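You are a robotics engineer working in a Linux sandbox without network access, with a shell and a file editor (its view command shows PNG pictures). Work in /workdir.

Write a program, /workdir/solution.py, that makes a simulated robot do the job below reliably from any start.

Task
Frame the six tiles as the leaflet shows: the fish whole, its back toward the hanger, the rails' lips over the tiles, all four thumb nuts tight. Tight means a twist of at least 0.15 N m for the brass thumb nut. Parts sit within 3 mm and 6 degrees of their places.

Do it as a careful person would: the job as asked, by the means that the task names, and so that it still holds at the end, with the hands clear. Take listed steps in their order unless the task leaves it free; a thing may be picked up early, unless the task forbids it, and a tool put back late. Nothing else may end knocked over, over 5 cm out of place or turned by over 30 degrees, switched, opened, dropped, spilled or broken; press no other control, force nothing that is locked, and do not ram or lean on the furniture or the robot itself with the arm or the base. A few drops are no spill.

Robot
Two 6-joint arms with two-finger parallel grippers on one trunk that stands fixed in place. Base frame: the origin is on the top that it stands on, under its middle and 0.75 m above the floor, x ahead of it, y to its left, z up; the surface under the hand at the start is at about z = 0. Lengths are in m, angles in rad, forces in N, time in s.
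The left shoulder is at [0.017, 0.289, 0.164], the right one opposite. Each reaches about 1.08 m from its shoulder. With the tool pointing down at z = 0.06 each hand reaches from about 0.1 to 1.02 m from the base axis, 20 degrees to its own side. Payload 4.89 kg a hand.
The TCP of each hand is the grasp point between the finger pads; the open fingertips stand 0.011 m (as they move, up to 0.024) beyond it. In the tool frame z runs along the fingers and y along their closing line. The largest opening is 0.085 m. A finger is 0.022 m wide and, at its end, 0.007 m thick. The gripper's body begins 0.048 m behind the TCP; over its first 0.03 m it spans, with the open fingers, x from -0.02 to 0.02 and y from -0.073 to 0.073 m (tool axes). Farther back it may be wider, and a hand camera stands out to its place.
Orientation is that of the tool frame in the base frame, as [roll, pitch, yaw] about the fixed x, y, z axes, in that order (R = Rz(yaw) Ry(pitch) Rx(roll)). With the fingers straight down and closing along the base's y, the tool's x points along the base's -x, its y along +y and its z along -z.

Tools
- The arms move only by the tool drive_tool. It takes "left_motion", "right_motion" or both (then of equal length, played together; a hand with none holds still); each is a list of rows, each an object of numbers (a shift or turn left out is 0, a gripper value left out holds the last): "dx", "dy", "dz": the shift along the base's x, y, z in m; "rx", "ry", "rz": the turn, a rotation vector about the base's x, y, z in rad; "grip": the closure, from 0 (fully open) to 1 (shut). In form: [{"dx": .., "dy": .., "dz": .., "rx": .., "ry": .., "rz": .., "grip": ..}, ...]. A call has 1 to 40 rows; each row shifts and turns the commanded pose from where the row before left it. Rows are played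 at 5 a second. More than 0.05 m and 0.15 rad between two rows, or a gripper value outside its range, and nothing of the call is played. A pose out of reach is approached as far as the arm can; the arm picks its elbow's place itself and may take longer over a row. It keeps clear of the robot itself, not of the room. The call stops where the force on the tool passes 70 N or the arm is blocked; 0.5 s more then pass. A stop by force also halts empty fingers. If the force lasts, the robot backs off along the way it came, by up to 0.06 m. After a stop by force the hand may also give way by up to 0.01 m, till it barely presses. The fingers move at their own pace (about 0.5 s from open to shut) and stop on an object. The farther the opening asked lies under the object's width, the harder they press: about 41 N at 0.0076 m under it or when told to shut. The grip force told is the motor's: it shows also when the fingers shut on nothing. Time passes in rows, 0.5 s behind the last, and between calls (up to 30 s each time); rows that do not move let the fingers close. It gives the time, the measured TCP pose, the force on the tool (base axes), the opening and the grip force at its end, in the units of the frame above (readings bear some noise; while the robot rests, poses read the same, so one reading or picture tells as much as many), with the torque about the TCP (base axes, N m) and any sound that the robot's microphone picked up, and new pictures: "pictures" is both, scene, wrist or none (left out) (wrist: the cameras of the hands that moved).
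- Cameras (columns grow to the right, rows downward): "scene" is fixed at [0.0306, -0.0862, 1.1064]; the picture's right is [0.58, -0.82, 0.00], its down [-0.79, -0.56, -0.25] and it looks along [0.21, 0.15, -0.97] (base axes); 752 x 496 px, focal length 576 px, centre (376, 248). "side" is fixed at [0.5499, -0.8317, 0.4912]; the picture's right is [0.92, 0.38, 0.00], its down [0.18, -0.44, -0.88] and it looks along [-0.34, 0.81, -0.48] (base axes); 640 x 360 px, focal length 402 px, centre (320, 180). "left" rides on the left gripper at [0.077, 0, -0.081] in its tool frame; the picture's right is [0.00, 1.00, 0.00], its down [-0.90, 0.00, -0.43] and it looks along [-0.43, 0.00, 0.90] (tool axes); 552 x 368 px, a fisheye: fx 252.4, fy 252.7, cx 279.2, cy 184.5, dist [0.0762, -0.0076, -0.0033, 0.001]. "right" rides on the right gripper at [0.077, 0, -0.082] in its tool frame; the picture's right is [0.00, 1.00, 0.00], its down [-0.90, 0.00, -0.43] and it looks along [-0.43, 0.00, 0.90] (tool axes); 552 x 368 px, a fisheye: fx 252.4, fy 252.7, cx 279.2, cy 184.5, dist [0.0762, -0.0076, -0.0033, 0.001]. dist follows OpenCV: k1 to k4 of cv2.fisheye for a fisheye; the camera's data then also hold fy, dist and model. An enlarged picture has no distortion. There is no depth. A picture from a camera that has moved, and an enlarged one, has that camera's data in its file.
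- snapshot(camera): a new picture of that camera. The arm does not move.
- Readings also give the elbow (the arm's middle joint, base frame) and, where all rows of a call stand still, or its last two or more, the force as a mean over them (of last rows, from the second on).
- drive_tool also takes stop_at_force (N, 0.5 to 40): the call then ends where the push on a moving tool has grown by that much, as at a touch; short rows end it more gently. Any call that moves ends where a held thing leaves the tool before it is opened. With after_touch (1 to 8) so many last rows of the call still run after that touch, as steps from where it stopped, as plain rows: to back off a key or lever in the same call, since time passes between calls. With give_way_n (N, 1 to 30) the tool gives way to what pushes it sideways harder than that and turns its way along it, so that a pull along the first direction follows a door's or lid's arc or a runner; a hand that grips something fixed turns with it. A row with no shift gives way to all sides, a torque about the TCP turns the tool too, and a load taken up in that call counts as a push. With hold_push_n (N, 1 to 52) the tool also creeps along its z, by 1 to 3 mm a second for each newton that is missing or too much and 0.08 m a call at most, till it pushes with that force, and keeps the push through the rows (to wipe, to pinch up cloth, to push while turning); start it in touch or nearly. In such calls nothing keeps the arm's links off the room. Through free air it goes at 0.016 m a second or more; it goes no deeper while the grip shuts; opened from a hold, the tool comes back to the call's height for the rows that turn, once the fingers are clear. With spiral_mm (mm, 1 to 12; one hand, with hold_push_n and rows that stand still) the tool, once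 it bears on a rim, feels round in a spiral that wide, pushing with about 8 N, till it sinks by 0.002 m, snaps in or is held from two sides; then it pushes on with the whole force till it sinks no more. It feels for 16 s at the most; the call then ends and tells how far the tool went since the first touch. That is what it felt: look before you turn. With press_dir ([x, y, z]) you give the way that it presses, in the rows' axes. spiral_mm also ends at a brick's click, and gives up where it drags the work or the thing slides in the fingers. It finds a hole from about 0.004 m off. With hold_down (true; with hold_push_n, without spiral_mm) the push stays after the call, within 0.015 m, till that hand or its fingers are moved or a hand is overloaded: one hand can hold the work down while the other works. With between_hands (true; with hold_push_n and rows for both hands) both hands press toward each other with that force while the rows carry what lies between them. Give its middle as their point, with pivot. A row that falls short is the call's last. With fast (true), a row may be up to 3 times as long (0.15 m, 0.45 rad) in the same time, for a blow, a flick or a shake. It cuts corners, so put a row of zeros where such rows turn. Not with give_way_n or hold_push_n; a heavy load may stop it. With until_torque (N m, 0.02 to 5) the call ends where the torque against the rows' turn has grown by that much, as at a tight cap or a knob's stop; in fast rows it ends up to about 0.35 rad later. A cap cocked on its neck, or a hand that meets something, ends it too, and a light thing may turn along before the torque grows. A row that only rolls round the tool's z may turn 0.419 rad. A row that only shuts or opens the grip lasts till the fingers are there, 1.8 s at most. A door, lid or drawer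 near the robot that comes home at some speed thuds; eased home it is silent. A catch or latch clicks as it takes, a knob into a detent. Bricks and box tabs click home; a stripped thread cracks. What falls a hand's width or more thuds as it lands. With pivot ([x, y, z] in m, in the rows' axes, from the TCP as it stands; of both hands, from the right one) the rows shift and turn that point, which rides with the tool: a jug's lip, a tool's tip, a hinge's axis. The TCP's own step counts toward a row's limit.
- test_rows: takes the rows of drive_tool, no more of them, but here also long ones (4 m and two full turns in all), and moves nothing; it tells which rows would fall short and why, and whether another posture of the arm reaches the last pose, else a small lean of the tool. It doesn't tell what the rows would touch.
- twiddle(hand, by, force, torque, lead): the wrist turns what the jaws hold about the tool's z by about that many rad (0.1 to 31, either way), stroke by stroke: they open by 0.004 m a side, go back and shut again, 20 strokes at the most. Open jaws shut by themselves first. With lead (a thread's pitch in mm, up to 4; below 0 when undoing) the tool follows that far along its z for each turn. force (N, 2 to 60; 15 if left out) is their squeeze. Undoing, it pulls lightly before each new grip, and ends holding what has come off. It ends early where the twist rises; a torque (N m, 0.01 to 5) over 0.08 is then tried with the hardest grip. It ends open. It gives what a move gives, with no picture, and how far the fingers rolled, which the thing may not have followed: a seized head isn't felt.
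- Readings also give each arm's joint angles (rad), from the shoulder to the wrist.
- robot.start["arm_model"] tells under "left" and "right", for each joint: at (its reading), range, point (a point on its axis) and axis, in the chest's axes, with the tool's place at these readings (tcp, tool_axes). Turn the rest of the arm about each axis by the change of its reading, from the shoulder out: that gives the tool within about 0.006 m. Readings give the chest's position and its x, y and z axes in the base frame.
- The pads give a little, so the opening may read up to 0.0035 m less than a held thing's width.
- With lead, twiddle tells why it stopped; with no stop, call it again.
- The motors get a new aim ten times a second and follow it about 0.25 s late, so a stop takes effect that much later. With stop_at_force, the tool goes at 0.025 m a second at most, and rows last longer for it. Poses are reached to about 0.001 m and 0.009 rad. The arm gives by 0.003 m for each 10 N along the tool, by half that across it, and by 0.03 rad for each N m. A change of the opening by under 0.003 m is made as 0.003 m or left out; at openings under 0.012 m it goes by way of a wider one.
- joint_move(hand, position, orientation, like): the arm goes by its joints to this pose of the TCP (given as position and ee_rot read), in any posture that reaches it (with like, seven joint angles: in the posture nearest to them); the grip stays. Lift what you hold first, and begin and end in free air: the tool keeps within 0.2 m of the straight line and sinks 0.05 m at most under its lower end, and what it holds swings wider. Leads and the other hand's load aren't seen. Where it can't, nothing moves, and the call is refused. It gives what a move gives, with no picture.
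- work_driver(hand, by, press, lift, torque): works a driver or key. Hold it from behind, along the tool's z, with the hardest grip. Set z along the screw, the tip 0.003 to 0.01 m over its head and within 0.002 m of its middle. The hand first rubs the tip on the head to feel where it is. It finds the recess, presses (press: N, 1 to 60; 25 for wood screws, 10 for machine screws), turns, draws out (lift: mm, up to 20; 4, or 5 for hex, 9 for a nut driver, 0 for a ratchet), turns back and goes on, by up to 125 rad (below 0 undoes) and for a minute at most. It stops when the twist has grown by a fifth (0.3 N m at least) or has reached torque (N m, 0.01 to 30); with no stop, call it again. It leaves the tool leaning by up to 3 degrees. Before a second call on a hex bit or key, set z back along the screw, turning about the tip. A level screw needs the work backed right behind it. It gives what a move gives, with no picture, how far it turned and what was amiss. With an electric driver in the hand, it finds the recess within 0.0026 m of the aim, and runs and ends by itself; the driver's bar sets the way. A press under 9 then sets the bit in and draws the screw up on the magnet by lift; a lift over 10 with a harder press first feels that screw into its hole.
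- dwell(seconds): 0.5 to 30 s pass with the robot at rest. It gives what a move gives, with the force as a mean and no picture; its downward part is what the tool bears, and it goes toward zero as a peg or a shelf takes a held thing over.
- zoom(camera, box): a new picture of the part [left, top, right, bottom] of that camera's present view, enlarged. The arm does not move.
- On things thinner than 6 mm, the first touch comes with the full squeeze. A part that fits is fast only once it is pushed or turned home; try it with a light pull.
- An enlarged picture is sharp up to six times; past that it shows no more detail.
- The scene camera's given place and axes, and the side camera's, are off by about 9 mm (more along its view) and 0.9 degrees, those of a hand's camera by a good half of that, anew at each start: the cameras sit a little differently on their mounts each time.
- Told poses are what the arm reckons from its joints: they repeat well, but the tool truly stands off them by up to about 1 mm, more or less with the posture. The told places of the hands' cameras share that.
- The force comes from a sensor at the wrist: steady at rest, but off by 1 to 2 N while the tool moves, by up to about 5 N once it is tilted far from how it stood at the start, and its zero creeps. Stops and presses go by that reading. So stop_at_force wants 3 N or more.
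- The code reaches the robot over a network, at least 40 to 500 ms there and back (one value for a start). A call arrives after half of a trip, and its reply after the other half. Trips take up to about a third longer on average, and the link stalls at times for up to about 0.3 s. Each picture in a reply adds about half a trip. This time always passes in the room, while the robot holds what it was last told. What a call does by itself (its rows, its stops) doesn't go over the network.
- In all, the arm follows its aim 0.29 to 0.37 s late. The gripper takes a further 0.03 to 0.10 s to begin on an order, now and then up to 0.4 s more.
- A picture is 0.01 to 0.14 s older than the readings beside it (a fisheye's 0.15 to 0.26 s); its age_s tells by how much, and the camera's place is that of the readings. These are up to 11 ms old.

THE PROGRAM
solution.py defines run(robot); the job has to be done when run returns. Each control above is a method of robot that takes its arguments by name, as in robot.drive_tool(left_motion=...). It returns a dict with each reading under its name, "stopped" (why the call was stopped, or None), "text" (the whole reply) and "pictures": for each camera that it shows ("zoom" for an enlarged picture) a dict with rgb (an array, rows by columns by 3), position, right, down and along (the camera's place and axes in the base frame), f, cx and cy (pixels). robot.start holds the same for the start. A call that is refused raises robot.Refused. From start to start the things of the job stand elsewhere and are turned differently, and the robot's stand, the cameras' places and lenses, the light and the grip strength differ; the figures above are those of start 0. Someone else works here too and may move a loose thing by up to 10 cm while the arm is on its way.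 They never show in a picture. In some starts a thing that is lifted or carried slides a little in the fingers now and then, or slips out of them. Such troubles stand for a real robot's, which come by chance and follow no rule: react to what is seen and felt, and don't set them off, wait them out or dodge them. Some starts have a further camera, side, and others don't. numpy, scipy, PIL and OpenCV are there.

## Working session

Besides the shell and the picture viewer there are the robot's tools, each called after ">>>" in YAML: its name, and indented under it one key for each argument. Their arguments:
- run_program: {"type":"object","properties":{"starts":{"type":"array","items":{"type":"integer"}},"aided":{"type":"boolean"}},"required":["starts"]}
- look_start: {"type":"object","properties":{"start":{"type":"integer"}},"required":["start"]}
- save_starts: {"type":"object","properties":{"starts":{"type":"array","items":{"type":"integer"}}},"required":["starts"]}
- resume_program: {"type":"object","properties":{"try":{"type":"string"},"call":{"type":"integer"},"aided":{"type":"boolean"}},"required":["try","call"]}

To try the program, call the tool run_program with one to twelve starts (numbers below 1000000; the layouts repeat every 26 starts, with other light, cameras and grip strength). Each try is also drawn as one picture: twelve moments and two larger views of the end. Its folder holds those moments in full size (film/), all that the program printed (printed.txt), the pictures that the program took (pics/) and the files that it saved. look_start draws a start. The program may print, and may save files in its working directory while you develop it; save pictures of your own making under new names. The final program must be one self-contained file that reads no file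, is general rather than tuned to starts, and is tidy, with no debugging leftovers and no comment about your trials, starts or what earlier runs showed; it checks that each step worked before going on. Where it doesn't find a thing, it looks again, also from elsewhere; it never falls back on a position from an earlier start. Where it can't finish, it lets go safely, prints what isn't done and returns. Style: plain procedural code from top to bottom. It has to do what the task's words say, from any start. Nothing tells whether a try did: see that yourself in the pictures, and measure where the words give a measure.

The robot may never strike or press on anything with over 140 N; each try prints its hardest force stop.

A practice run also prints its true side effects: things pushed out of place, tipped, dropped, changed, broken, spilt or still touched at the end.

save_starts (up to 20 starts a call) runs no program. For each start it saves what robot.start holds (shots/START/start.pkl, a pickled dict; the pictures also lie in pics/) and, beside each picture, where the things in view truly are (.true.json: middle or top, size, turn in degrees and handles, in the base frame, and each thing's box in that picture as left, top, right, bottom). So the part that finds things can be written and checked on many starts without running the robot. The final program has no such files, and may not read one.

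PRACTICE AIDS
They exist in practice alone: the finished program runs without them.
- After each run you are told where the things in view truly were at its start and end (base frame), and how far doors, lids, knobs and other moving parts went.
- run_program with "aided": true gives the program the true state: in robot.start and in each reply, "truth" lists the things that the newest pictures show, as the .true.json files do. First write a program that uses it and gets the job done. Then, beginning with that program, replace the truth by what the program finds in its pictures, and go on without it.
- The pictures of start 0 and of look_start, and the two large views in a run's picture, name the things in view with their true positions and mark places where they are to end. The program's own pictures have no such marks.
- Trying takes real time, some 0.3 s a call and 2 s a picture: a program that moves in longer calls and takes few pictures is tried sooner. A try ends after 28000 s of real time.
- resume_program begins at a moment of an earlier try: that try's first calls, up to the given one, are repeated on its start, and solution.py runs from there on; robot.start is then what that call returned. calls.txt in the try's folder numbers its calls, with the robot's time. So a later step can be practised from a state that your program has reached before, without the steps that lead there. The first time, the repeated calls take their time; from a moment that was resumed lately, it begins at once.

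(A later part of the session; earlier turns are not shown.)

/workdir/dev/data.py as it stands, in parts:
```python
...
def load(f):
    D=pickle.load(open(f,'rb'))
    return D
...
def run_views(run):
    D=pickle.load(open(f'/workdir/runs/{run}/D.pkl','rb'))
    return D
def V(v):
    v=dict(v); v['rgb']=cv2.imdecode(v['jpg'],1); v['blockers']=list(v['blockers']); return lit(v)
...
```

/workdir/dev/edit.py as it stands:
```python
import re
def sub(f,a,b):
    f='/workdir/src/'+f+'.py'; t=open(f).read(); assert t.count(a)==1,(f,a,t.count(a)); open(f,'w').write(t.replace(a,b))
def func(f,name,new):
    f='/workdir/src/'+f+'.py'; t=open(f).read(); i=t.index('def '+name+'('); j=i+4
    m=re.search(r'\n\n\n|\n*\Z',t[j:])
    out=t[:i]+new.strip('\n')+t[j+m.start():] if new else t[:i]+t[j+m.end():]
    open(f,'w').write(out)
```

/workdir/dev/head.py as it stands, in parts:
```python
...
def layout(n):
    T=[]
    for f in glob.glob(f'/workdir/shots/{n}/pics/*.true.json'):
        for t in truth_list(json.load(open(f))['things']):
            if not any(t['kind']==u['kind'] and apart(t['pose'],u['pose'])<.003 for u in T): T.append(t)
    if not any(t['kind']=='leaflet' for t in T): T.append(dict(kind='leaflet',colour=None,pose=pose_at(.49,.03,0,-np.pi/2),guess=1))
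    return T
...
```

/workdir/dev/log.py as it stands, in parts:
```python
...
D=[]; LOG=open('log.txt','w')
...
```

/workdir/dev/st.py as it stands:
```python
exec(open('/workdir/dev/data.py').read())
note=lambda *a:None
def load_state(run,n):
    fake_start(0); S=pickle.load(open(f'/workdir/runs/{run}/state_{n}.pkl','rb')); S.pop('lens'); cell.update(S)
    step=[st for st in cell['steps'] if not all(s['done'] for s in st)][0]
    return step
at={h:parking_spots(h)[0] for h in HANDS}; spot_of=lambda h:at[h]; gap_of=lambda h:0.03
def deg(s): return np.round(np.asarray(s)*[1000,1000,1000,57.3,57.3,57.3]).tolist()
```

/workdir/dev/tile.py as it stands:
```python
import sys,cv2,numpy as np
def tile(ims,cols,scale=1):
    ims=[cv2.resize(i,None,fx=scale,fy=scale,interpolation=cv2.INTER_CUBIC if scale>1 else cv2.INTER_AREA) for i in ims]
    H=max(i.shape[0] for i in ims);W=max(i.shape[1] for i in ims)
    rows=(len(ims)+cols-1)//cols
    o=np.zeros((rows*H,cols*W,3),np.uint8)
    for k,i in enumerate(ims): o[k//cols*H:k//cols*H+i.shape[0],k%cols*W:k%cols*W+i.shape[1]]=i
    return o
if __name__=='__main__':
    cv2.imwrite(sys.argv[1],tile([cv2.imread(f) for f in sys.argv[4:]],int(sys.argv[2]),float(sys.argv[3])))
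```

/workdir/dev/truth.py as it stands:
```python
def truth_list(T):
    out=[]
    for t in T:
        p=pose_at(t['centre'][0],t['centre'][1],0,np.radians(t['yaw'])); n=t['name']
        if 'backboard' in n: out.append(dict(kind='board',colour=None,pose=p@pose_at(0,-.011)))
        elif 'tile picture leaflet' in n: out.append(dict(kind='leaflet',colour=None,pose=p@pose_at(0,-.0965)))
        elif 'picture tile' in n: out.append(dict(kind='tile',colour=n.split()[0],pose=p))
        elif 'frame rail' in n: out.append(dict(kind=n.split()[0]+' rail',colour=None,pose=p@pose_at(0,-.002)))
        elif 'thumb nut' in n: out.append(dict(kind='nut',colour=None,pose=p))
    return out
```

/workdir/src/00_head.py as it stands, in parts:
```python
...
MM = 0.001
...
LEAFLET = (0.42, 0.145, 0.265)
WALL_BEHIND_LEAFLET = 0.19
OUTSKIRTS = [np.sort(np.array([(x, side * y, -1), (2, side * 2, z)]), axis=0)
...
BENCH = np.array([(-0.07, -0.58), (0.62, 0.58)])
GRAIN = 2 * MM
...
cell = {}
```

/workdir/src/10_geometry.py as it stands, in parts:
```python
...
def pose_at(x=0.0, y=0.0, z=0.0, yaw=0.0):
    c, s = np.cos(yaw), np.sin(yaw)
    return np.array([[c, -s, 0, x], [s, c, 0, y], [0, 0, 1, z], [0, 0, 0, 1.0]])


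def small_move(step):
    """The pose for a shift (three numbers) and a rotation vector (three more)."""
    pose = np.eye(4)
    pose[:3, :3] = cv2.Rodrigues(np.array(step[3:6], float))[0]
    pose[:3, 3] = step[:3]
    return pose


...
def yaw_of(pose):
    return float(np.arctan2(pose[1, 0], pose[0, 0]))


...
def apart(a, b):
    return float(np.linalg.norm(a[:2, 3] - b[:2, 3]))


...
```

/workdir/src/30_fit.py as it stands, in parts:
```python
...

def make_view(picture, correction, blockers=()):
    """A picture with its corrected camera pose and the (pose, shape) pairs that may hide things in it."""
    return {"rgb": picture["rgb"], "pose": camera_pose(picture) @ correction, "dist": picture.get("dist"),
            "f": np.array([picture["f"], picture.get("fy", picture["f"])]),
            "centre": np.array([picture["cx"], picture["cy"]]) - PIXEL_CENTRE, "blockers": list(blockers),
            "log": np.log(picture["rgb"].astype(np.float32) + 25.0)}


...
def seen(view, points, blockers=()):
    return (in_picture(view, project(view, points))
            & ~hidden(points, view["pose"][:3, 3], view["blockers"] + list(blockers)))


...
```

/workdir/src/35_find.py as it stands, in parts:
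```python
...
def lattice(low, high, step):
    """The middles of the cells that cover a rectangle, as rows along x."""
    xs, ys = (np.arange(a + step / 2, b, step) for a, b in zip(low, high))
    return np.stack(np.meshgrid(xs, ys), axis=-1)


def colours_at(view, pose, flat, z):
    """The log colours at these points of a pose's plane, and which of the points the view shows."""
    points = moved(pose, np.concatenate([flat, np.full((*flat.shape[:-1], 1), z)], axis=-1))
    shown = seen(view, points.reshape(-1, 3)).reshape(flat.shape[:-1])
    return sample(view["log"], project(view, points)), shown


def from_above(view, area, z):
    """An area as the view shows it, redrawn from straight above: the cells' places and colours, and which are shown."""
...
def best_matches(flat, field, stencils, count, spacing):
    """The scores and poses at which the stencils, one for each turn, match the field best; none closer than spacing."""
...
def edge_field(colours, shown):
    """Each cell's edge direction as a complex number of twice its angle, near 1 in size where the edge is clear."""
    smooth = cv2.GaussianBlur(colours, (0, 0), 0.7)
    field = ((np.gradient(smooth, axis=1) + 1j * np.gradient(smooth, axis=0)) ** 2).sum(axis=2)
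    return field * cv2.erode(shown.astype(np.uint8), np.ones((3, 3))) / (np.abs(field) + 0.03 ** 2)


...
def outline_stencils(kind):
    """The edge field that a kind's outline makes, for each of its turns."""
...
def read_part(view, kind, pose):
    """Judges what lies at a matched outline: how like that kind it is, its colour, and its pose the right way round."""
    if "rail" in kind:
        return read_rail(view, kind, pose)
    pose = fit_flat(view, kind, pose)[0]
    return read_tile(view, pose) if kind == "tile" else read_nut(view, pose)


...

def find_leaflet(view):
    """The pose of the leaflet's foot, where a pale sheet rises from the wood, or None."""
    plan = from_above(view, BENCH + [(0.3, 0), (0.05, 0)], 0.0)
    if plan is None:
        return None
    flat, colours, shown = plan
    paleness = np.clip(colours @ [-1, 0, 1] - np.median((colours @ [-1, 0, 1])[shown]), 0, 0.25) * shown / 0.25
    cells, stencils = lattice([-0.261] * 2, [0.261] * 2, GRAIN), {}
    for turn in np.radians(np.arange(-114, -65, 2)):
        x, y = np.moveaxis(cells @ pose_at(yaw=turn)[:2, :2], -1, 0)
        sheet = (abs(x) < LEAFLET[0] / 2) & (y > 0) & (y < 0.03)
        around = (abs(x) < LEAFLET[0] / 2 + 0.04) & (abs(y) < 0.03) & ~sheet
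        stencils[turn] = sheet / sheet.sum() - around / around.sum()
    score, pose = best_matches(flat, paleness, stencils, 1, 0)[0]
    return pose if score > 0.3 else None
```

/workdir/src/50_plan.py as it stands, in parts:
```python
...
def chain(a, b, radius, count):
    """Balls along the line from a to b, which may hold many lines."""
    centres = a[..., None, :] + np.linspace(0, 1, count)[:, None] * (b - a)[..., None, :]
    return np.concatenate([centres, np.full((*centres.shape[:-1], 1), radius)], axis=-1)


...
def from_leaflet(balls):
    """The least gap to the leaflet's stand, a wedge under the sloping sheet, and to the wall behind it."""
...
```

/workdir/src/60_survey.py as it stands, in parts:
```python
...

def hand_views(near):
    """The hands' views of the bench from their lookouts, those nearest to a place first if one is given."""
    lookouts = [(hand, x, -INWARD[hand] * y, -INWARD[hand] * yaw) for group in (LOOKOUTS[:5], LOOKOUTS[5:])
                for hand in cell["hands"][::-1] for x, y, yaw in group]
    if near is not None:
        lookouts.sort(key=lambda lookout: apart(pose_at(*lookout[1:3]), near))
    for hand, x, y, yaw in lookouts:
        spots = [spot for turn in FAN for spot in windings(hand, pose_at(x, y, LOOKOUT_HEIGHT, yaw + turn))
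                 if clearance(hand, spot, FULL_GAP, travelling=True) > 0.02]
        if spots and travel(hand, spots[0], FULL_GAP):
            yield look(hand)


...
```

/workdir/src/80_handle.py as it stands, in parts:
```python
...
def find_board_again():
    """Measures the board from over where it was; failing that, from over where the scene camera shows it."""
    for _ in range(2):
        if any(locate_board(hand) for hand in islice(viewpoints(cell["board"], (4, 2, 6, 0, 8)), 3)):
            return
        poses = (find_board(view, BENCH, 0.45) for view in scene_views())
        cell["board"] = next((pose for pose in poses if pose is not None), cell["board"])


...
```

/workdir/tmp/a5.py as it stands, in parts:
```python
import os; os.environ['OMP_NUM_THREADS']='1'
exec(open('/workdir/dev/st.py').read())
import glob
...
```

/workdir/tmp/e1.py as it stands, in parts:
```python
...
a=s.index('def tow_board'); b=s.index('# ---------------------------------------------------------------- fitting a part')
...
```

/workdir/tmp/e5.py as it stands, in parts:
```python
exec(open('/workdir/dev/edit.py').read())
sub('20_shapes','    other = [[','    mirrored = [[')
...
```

View /workdir/runs/043_start61/film.png

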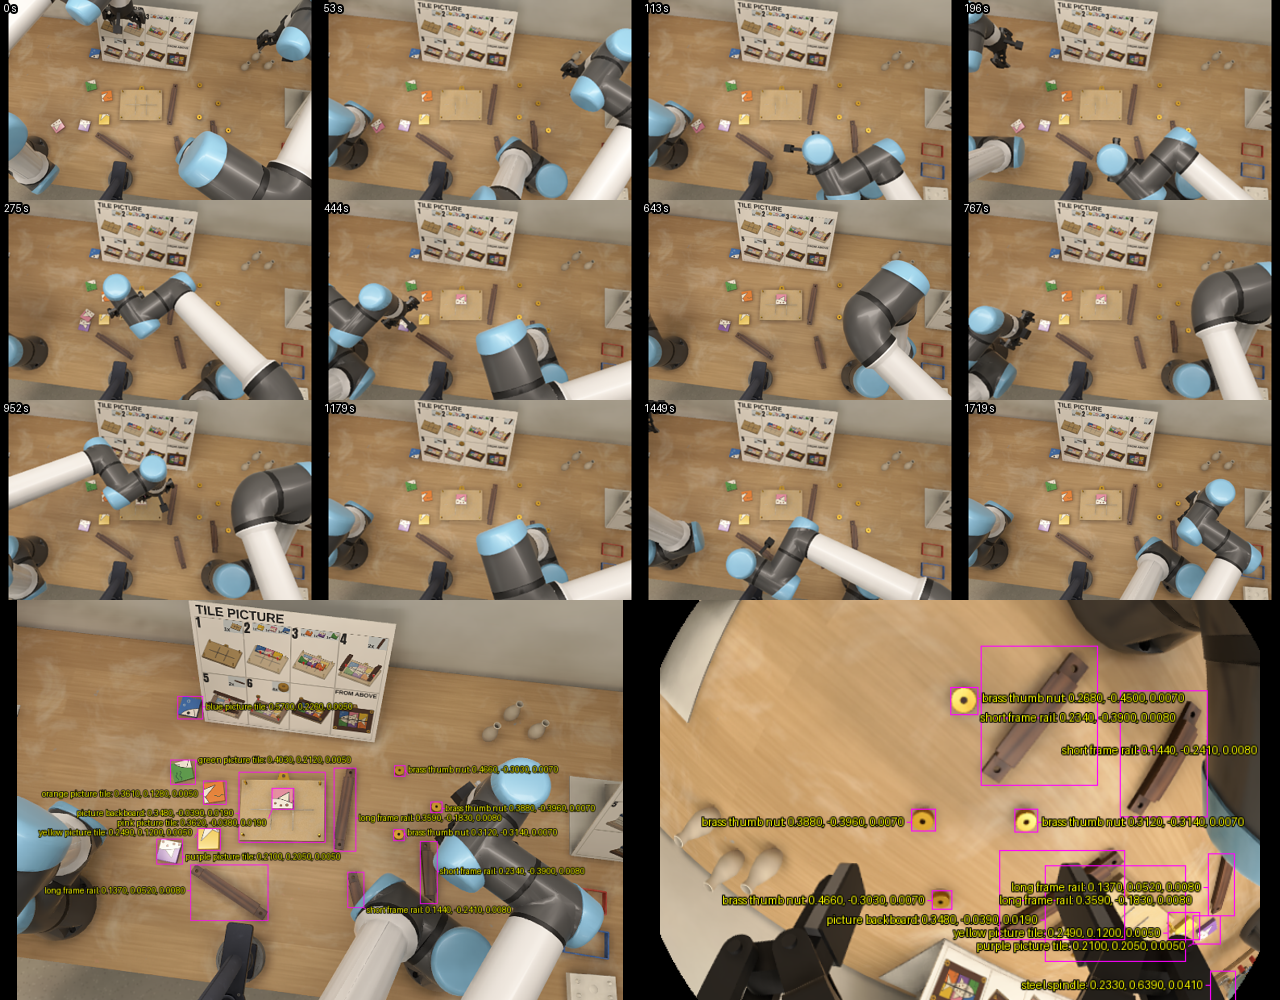

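```bash
cd /workdir; cat dev/head.py; cat > tmp/a6.py <<'EOF'
import os; os.environ['OMP_NUM_THREADS']='1'
exec(open('/workdir/dev/st.py').read())
load_state('043_start61',207)
print('leaflet',cell['leaflet'][:2,3],np.degrees(yaw_of(cell['leaflet'])))
true=pose_at(.57,.226,0,np.radians(-94))
for i,v in enumerate(run_views('043_start61')):
    if v['t']>680 or v['by'][0] not in('hand_views','scene_views'): continue
    v=V(v); plan=from_above(v,BENCH,12*MM)
    if plan is None: continue
    near=[(s,p) for s,p in best_matches(plan[0],edge_field(*plan[1:]),outline_stencils('tile'),8,.02) if apart(p,true)<.02]
    eye=v['pose'][:3,3]
    out=''
    if near:
        s,p=near[0]; l,c,q=read_part(v,'tile',p); out=(round(s,2),round(from_leaflet(chain(p[:3,3],eye,0,40)),3),round(l,2),c)
    print(i,int(v['t']),v['camera'],eye.round(2),'slant',round(np.degrees(np.arctan2(np.linalg.norm(eye[:2]-true[:2,3]),eye[2]))),seen(v,true[None,:3,3]),out)
EOF
python3 tmp/a6.py
```

```text
import glob,pickle,sys
for f in sorted(glob.glob('/workdir/src/*.py')): exec(compile(open(f).read(),f,'exec'))
sys.path.insert(0,'/workdir/dev')
from tile import tile as montage
def ortho(view,pose,z,x0,x1,y0,y1,res):
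    xs=np.arange(x0,x1,res)+res/2; ys=np.arange(y1,y0,-res)-res/2
    X,Y=np.meshgrid(xs,ys); P=np.stack([X,Y,0*X+z],-1)
    return sample(view['rgb'],project(view,moved(pose,P)))
def overlay(view,shape,pose,k=1,img=None,col=(255,0,0)):
    im=cv2.resize(view['rgb'],None,fx=k,fy=k,interpolation=cv2.INTER_CUBIC) if img is None else img
    p,d,r=edge_samples(view,shape,pose)
    for u in project(view,moved(pose,p)): cv2.circle(im,tuple(int(a) for a in np.round(((u+.5)*k-.5)*16)),10,col,-1,cv2.LINE_AA,4)
    return im
def save(name,ims,cols=3,k=1): cv2.imwrite('/workdir/tmp/'+name+'.png',montage(ims,cols,k)[...,::-1])
import json,time
exec(open('/workdir/dev/truth.py').read())
def layout(n):
    T=[]
    for f in glob.glob(f'/workdir/shots/{n}/pics/*.true.json'):
        for t in truth_list(json.load(open(f))['things']):
            if not any(t['kind']==u['kind'] and apart(t['pose'],u['pose'])<.003 for u in T): T.append(t)
    if not any(t['kind']=='leaflet' for t in T): T.append(dict(kind='leaflet',colour=None,pose=pose_at(.49,.03,0,-np.pi/2),guess=1))
    return T
def fake_start(n):
    class R: start=pickle.load(open(f'/workdir/shots/{n}/start.pkl','rb'))
    begin(R); return R
leaflet [0.54040566 0.05000738] -91.63624441885136
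0 9 scene [ 0.09 -0.16  1.11] slant 29 [ True] (0.85, -0.032, 0.96, 'blue')
19 95 right [ 0.29 -0.11  0.3 ] slant 56 [ True] (0.58, -0.02, 0.59, 'blue')
20 99 right [ 0.3  -0.36  0.3 ] slant 65 [ True] 
21 107 right [ 0.38 -0.38  0.3 ] slant 65 [False] 
22 112 right [ 0.13 -0.12  0.3 ] slant 62 [False] 
23 123 right [ 0.27 -0.08  0.3 ] slant 55 [False] 
24 129 left [0.3  0.11 0.3 ] slant 44 [ True] (0.42, -0.013, 0.16, 'pink')
25 133 left [0.31 0.36 0.3 ] slant 44 [False] 
26 141 left [0.37 0.38 0.3 ] slant 40 [False] 
27 147 left [0.13 0.13 0.3 ] slant 56 [ True] 
28 165 left [0.26 0.08 0.3 ] slant 49 [False] 
29 170 right [ 0.16 -0.24  0.3 ] slant 64 [False] 
30 176 right [ 0.45 -0.25  0.3 ] slant 59 [False] 
31 184 right [ 0.1  -0.22  0.3 ] slant 65 [False] 
32 192 left [0.17 0.24 0.3 ] slant 53 [False] 
33 197 left [0.45 0.26 0.3 ] slant 22 [ True] (0.87, -0.02, 0.98, 'blue')
34 205 left [0.1  0.21 0.3 ] slant 58 [False] 
35 215 scene [ 0.09 -0.16  1.11] slant 29 [ True] (0.84, -0.023, 0.95, 'blue')
36 225 scene [ 0.09 -0.16  1.11] slant 29 [ True] (0.84, -0.023, 0.95, 'blue')
37 232 scene [ 0.09 -0.16  1.11] slant 29 [ True] (0.84, -0.023, 0.95, 'blue')
38 240 scene [ 0.09 -0.16  1.11] slant 29 [ True] (0.84, -0.023, 0.95, 'blue')
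39 246 scene [ 0.09 -0.16  1.11] slant 29 [ True] (0.84, -0.023, 0.95, 'blue')
73 498 left [0.17 0.24 0.3 ] slant 53 [False] 
74 506 left [0.26 0.08 0.3 ] slant 49 [False] 
75 514 left [0.3  0.11 0.3 ] slant 45 [ True] 
76 520 left [0.13 0.13 0.3 ] slant 56 [ True] 
77 528 left [0.1  0.21 0.3 ] slant 58 [False] 
78 538 left [0.37 0.38 0.3 ] slant 40 [False] 
79 546 left [0.31 0.36 0.3 ] slant 44 [False] 
80 551 left [0.45 0.26 0.3 ] slant 22 [ True] (0.88, -0.022, 0.97, 'blue')
81 561 right [ 0.27 -0.08  0.3 ] slant 55 [False] 
82 569 right [ 0.29 -0.11  0.3 ] slant 56 [ True] (0.59, -0.02, 0.64, 'blue')
83 575 right [ 0.1  -0.22  0.3 ] slant 65 [False] 
84 583 right [ 0.13 -0.12  0.3 ] slant 62 [False] 
85 588 right [ 0.16 -0.24  0.3 ] slant 64 [False] 
86 594 right [ 0.45 -0.25  0.3 ] slant 59 [False] 
87 599 right [ 0.3  -0.36  0.3 ] slant 65 [ True] 
88 607 right [ 0.38 -0.38  0.3 ] slant 65 [False] 
89 618 scene [ 0.09 -0.16  1.11] slant 29 [ True] (0.84, -0.023, 0.95, 'blue')
90 627 scene [ 0.09 -0.16  1.11] slant 29 [ True] (0.84, -0.023, 0.95, 'blue')
91 634 scene [ 0.09 -0.16  1.11] slant 29 [ True] (0.84, -0.023, 0.95, 'blue')
92 642 scene [ 0.09 -0.16  1.11] slant 29 [ True] (0.84, -0.023, 0.95, 'blue')
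93 649 scene [ 0.09 -0.16  1.11] slant 29 [ True] (0.84, -0.023, 0.95, 'blue')
```

```bash
cd /workdir; cat > tmp/a7.py <<'EOF'
import os; os.environ['OMP_NUM_THREADS']='1'
exec(open('/workdir/dev/st.py').read())
print(sorted(int(x.split('/')[-1]) for x in glob.glob('/workdir/shots/*')))
for d in sorted(glob.glob('/workdir/runs/0[34]*_start*')):
    fs=glob.glob(d+'/state_*.pkl')
    if not fs or not d.split('/')[-1][:3] in('040','042','043'): continue
    S=pickle.load(open(fs[0],'rb')); n=int(d.split('start')[-1])
    t=[t for t in layout(n%26)+layout(n%26+26) if t['kind']=='leaflet' and 'guess' not in t]
    if S['leaflet'] is None: print(d,None); continue
    e=inv(t[0]['pose'])@S['leaflet'] if t else None
    print(d.split('/')[-1],n%26,np.round(S['leaflet'][:2,3],3),None if e is None else (np.round(e[:2,3]*1000),round(np.degrees(yaw_of(e)),1)))
v=V(run_views('043_start61')[0]); plan=from_above(v,BENCH+[(0.3,0),(0.05,0)],0.)
flat,colours,shown=plan
pal=np.clip(colours @ [-1, 0, 1] - np.median((colours @ [-1, 0, 1])[shown]), 0, 0.25) * shown / 0.25
im=np.hstack([np.uint8(np.clip(np.exp(colours)-25,0,255)),np.uint8(np.dstack([pal]*3)*255)])[::-1]
h=im.shape[0]; cv2.imwrite('/workdir/tmp/a.png',np.hstack([cv2.resize(v['rgb'],(752*h//496,h)),im])[...,::-1])
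EOF
python3 tmp/a7.py
```

```text
[0, 1, 2, 3, 4, 5, 6, 7, 8, 9, 10, 11, 12, 13, 14, 15, 16, 17, 18, 19, 20, 21, 22, 23, 24, 25]
040_start27 1 [0.534 0.092] (array([-3.,  3.]), np.float64(0.4))
040_start40 14 [ 0.523 -0.035] (array([-0., -1.]), np.float64(0.1))
040_start41 15 [ 0.533 -0.025] (array([-3.,  1.]), np.float64(-1.0))
040_start42 16 [0.514 0.064] (array([ 3., -0.]), np.float64(-0.7))
040_start43 17 [ 0.516 -0.142] (array([-5.,  2.]), np.float64(-0.5))
040_start44 18 [ 0.476 -0.023] (array([2., 1.]), np.float64(-0.3))
040_start45 19 [0.474 0.031] (array([ 3., -1.]), np.float64(0.9))
040_start46 20 [ 0.516 -0.059] (array([-2., -3.]), np.float64(-1.5))
040_start47 21 [ 0.525 -0.041] (array([11.,  2.]), np.float64(0.1))
040_start48 22 [ 0.529 -0.046] (array([-5.,  1.]), np.float64(0.8))
040_start49 23 [ 0.516 -0.033] (array([-2.,  3.]), np.float64(-0.0))
040_start50 24 [0.482 0.038] (array([-0., -7.]), np.float64(-0.2))
042_start49 23 [ 0.516 -0.033] (array([-1.,  3.]), np.float64(-0.1))
042_start50 24 [0.481 0.038] (array([ 0., -7.]), np.float64(-0.2))
042_start51 25 [0.503 0.004] (array([-3., -1.]), np.float64(0.3))
042_start52 0 [0.533 0.021] (array([-15.,   1.]), np.float64(-0.6))
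042_start53 1 [0.536 0.1  ] (array([-11.,   4.]), np.float64(-0.5))
042_start54 2 [ 0.526 -0.038] (array([8., 4.]), np.float64(0.2))
042_start55 3 [0.52  0.018] (array([ 0., -0.]), np.float64(-0.3))
042_start56 4 [ 0.48  -0.003] None
042_start57 5 [ 0.524 -0.09 ] (array([-5., -2.]), np.float64(-0.9))
042_start58 6 [ 0.519 -0.01 ] (array([-5.,  1.]), np.float64(-0.1))
042_start59 7 [ 0.457 -0.036] (array([10., -2.]), np.float64(0.8))
042_start60 8 [ 0.526 -0.133] (array([-1., -2.]), np.float64(0.5))
043_start61 9 [0.54 0.05] (array([-77.,   5.]), np.float64(-0.6))
043_start62 10 [ 0.525 -0.048] (array([ 3., -0.]), np.float64(0.1))
043_start63 11 [0.537 0.048] (array([-15.,   4.]), np.float64(0.3))
043_start64 12 [ 0.469 -0.031] (array([ 1., -4.]), np.float64(-0.3))
043_start65 13 [0.519 0.003] None
043_start66 14 [ 0.525 -0.031] (array([-4.,  2.]), np.float64(-0.5))
043_start67 15 [ 0.536 -0.019] (array([-10.,   5.]), np.float64(0.0))
043_start68 16 [0.513 0.063] (array([ 4., -1.]), np.float64(0.4))
043_start69 17 [ 0.512 -0.145] (array([-2., -3.]), np.float64(-1.0))
043_start70 18 [ 0.478 -0.025] (array([4., 2.]), np.float64(-0.6))
043_start71 19 [0.479 0.036] (array([-3.,  4.]), np.float64(1.2))
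043_start85 7 [ 0.467 -0.02 ] (array([-6.,  7.]), np.float64(0.2))
```

View /workdir/tmp/a.png

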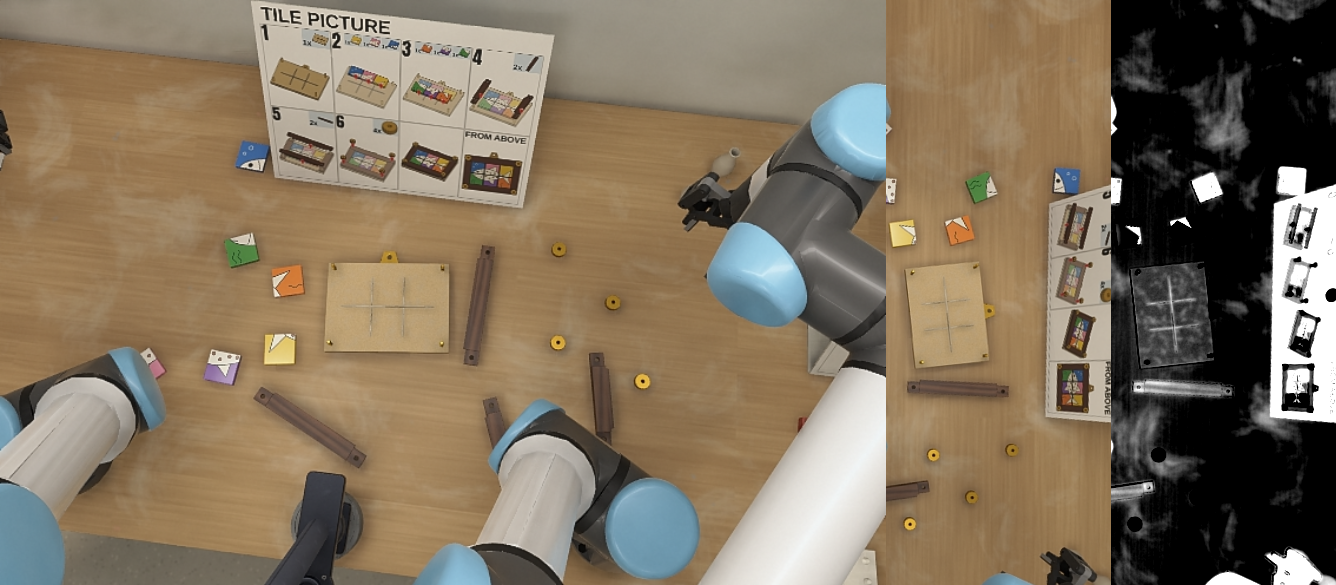

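```bash
cd /workdir; cat > tmp/e6.py <<'EOF'
exec(open('/workdir/dev/edit.py').read())
func('35_find','find_leaflet','''def find_leaflet(view):
    """The pose of the leaflet's foot, where a pale sheet rises from the wood, or None."""
    plan = from_above(view, BENCH + [(0.3, 0), (0.05, 0)], 0.0)
    if plan is None:
        return None
    (flat, colours, shown), (width, depth, height) = plan, LEAFLET
    wood = np.median(colours[shown] @ PALLOR)
    cells, stencils = lattice([-0.261] * 2, [0.261] * 2, GRAIN), {}
    for turn in np.radians(np.arange(-114, -65, 2)):
        x, y = np.moveaxis(cells @ pose_at(yaw=turn)[:2, :2], -1, 0)
        sheet = (abs(x) < width / 2) & (y > 0) & (y < 0.03)
        around = (abs(x) < width / 2 + 0.04) & (abs(y) < 0.03) & ~sheet
        stencils[turn] = sheet / sheet.sum() - around / around.sum()
    score, foot = best_matches(flat, np.clip(colours @ PALLOR - wood, 0, 1) * shown, stencils, 1, 0)[0]
    sloping = foot @ small_move([0, 0, 0, np.arctan2(height, depth), 0, 0])
    colours, shown = colours_at(view, sloping, lattice((-width, 0), (width, 0.14), GRAIN), 0.0)
    columns = ((np.clip(colours @ PALLOR - wood, 0, 1) - 0.5) * shown).mean(axis=0)
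    covered = np.convolve(columns, np.ones(round(width / GRAIN)), "valid")
    return foot @ pose_at(covered.argmax() * GRAIN - width / 2) if score > 0.3 else None
''')
sub('00_head','WALL_BEHIND_LEAFLET =','PALLOR = (-4, 0, 4)\nWALL_BEHIND_LEAFLET =')
EOF
cp src/35_find.py tmp/old_find.py; python3 tmp/e6.py; cat > tmp/a8.py <<'EOF'
import os; os.environ['OMP_NUM_THREADS']='1'
exec(open('/workdir/dev/st.py').read())
new=find_leaflet
t=open('/workdir/tmp/old_find.py').read(); exec(t[t.index('def find_leaflet'):]); old=find_leaflet
for d in sorted(glob.glob('/workdir/runs/0[34]*_start*')):
    fs=glob.glob(d+'/state_*.pkl')
    if not fs or not os.path.exists(d+'/D.pkl'): continue
    S=pickle.load(open(fs[0],'rb')); n=int(d.split('start')[-1])
    t=[t for t in layout(n%26) if t['kind']=='leaflet' and 'guess' not in t]
    vs=[v for v in run_views(d.split('/')[-1])[:4] if v['camera']=='scene' and v['t']<40]
    for v in vs:
        v=V(v); v['pose']=v['pose']@S['correction']['scene']
        a,b=old(v),new(v)
        ref=t[0]['pose'] if t else a
        f=lambda p: None if p is None else (np.round((inv(ref)@p)[:2,3]*1000).tolist(),float(round(np.degrees(yaw_of(inv(ref)@p)),1)))
        print(d.split('/')[-1],n%26,bool(t),f(a),f(b),flush=True)
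EOF
python3 tmp/a8.py
```

```text
033_start10 10 True ([-1.0, 3.0], 0.0) ([-1.0, 3.0], 0.0)
033_start20 20 True ([6.0, 0.0], 0.0) ([2.0, 0.0], 0.0)
033_start21 21 True ([8.0, 2.0], 0.0) ([-2.0, 2.0], 0.0)
033_start3 3 True ([-8.0, 1.0], -1.0) ([-2.0, 1.0], -1.0)
036_start27 1 True ([-8.0, 3.0], -1.0) ([-2.0, 3.0], -1.0)
036_start28 2 True ([2.0, -0.0], 0.0) ([2.0, -0.0], 0.0)
036_start30 4 False ([0.0, 0.0], 0.0) ([6.0, 0.0], 0.0)
036_start32 6 True ([-3.0, 0.0], -1.0) ([-1.0, 0.0], -1.0)
036_start34 8 True ([-10.0, -0.0], 0.0) ([-8.0, -0.0], 0.0)
036_start39 13 False ([0.0, 0.0], -0.0) ([2.0, 0.0], -0.0)
040_start27 1 True ([-10.0, 3.0], -1.0) ([-2.0, 3.0], -1.0)
040_start40 14 True ([2.0, -2.0], 1.0) ([2.0, -2.0], 1.0)
040_start41 15 True ([-3.0, 1.0], -1.0) ([-1.0, 0.0], -1.0)
040_start42 16 True ([1.0, -3.0], -1.0) ([-1.0, -3.0], -1.0)
040_start43 17 True ([5.0, 2.0], 1.0) ([3.0, 2.0], 1.0)
040_start44 18 True ([5.0, 3.0], 1.0) ([1.0, 2.0], 1.0)
040_start45 19 True ([-3.0, -2.0], -0.0) ([-1.0, -2.0], -0.0)
040_start46 20 True ([2.0, -4.0], 0.0) ([-0.0, -4.0], 0.0)
040_start47 21 True ([12.0, 2.0], 0.0) ([2.0, 2.0], 0.0)
040_start48 22 True ([-5.0, 1.0], 1.0) ([3.0, 2.0], 1.0)
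040_start49 23 True ([-1.0, 2.0], -0.0) ([-3.0, 2.0], -0.0)
040_start50 24 True ([-0.0, -7.0], -0.0) ([-8.0, -7.0], -0.0)
042_start49 23 True ([-1.0, 2.0], -0.0) ([-1.0, 2.0], -0.0)
042_start50 24 True ([-0.0, -7.0], -0.0) ([-8.0, -7.0], -0.0)
042_start51 25 True ([-5.0, -1.0], -0.0) ([-3.0, -1.0], -0.0)
042_start52 0 True ([-14.0, 3.0], 0.0) ([-2.0, 3.0], 0.0)
042_start53 1 True ([-14.0, 3.0], -1.0) ([-4.0, 3.0], -1.0)
042_start54 2 True ([6.0, 4.0], 0.0) ([2.0, 4.0], 0.0)
042_start55 3 True ([2.0, -3.0], -1.0) ([-4.0, -2.0], -1.0)
042_start56 4 False ([0.0, 0.0], 0.0) ([0.0, 0.0], 0.0)
042_start57 5 True ([-6.0, -1.0], -1.0) ([-2.0, -1.0], -1.0)
042_start58 6 True ([-3.0, 2.0], 1.0) ([1.0, 2.0], 1.0)
042_start59 7 True ([2.0, -4.0], -1.0) ([0.0, -3.0], -1.0)
042_start60 8 True ([-2.0, -2.0], 0.0) ([-2.0, -2.0], 0.0)
042_start60 8 True ([240.0, -302.0], 0.0) ([310.0, -302.0], 0.0)
043_start61 9 True ([-77.0, 4.0], -1.0) ([-3.0, 3.0], -1.0)
043_start62 10 True ([3.0, -1.0], 0.0) ([1.0, -1.0], 0.0)
043_start63 11 True ([-15.0, 4.0], 0.0) ([-11.0, 4.0], 0.0)
043_start64 12 True ([2.0, -2.0], 0.0) ([2.0, -2.0], 0.0)
043_start65 13 False ([-0.0, 0.0], -0.0) ([2.0, 0.0], -0.0)
043_start66 14 True ([4.0, 2.0], 1.0) ([2.0, 2.0], 1.0)
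043_start67 15 True ([5.0, 6.0], 1.0) ([3.0, 6.0], 1.0)
043_start68 16 True ([7.0, -1.0], 1.0) ([1.0, -1.0], 1.0)
043_start69 17 True ([-1.0, -3.0], -1.0) ([-1.0, -3.0], -1.0)
043_start70 18 True ([7.0, 5.0], 1.0) ([5.0, 5.0], 1.0)
043_start71 19 True ([-5.0, 2.0], -0.0) ([1.0, 2.0], -0.0)
043_start85 7 True ([4.0, 9.0], 1.0) ([2.0, 9.0], 1.0)
```

```bash
cd /workdir; ls; ls src dev; wc -l src/*.py; ls runs 2>/dev/null | tail -5
```

```text
__pycache__
dev
pics
runs
shots
solution.py
src
start0
tmp
dev:
base.py
brief.sh
build.sh
collect.py
data.py
dims.py
drops.py
edit.py
feas.py
final.sh
head.py
inject.py
lint.py
log.py
rec.py
resume.sh
st.py
tile.py
truth.py

src:
00_head.py
10_geometry.py
20_shapes.py
30_fit.py
35_find.py
37_stray.py
40_motion.py
50_plan.py
55_calibrate.py
60_survey.py
70_choose.py
75_recover.py
80_handle.py
90_job.py
   135 src/00_head.py
    50 src/10_geometry.py
    70 src/20_shapes.py
   214 src/30_fit.py
   217 src/35_find.py
   137 src/37_stray.py
   161 src/40_motion.py
   254 src/50_plan.py
   113 src/55_calibrate.py
   116 src/60_survey.py
   258 src/70_choose.py
    89 src/75_recover.py
   490 src/80_handle.py
   132 src/90_job.py
  2436 total
043_start68
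043_start69
043_start70
043_start71
043_start85
```

```bash
cd /workdir; grep -n "^def " src/*.py | awk -F'[:(]' '{print $1": "$3}' | sed 's/def //' | awk -F': ' '{a[$1]=a[$1]" "$2} END{for(k in a) print k":"a[k]}' | sort; cat dev/final.sh dev/build.sh dev/brief.sh
```

```text
src/10_geometry.py: pose_at small_move moved yaw_of wrapped levelled apart circle differ from_box
src/20_shapes.py: shape_of rail_shape board_shape fingertip_drop gripper_shape outline_corners
src/30_fit.py: camera_pose make_view pixels project in_picture sample hidden seen points_along edge_samples edge_profiles nearest_edges fit_edges search_edges fit_pose
src/35_find.py: lattice colours_at from_above best_matches edge_field outline_stencils pattern_of tile_faces correlation fit_flat stands_out read_tile match_face read_rail read_nut read_part has_hanger same_way_round find_board find_leaflet
src/37_stray.py: sparse_edges evidence agreement fittest climb distinct middle_of known_already rough_poses exact_pose way_up
src/40_motion.py: call hand_pose spot_at pose_of spot_for spot_of at_height drawn_back gap_of closure on_grid turn_between spots_apart row_of rows_along play move set_gap settle framing view_from look begin
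src/50_plan.py: other chain up_the_hand polar_of spots_from_polar arm_balls hand_balls whole_arm between from_other_arm from_things from_leaflet from_outskirts clearance aloft leg find_path path_to follow parking_spots park idle_places travel windings
src/55_calibrate.py: board_points area_round scene_views overview viewing_spot sight_board solve_mount calibrate_hand get_bearings
src/60_survey.py: footprint lies_flat solids find_parts alike candidates forget take_stock hand_views viewpoints close_views insist search kit_complete
src/70_choose.py: slot_of leaflet_steps fitted assembly things grip_width open_gap grips to_surface leaning_grips ease picks stand_off puts plans free_places laying weakness laying_spot padded gripper_at meeting handovers detours
src/75_recover.py: vacant all_at_hand mislay lies_in examine make_sure look_round match_board look_for
src/80_handle.py: holds lift lower let_go measure_part confirm close_on weight_on righted comes_free grasp set_down hand_over rub drag shove spot_board locate_board find_board_again cramped towing_shift tow_by tow_board measure_load line_up seat_tile seat_rail seat_nut bring_down grip_anew run_down tighten measure_slot nudge true_up finish
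src/90_job.py: choices doubt_tiles carry_out revisit fill work_on slots_done assemble stand_clear run
#!/bin/bash
# builds the final solution.py: src without the note() lines
cd /workdir; (for f in src/*.py; do grep -v '^ *note(' $f; echo; done) | python3 -c "
import sys,re
t=sys.stdin.read()
t=re.sub(r'\n+(# -{20,})',r'\n\n\n\1',t).rstrip()+'\n'
open('solution.py','w').write(t)"
python3 -m py_compile solution.py && python3 dev/lint.py
#!/bin/bash
# usage: build.sh [extra files...]
cd /workdir; (for f in src/*.py "$@"; do cat $f; echo; done) | python3 -c "
import sys,re
t=sys.stdin.read()
t=re.sub(r'\n+(# -{20,})',r'\n\n\n\1',t).rstrip()+'\n'
open('solution.py','w').write(t)"
python3 -m py_compile solution.py
#!/bin/bash
# usage: brief.sh run [from-time]
awk -v t=${2:-0} '$1>=t' /workdir/runs/$1/log.txt | grep -vE "^ *[0-9]+ (board |load |close on|confirm|down |rail at|touch|stud fit|calibrated)" | cut -c1-${3:-170}
```

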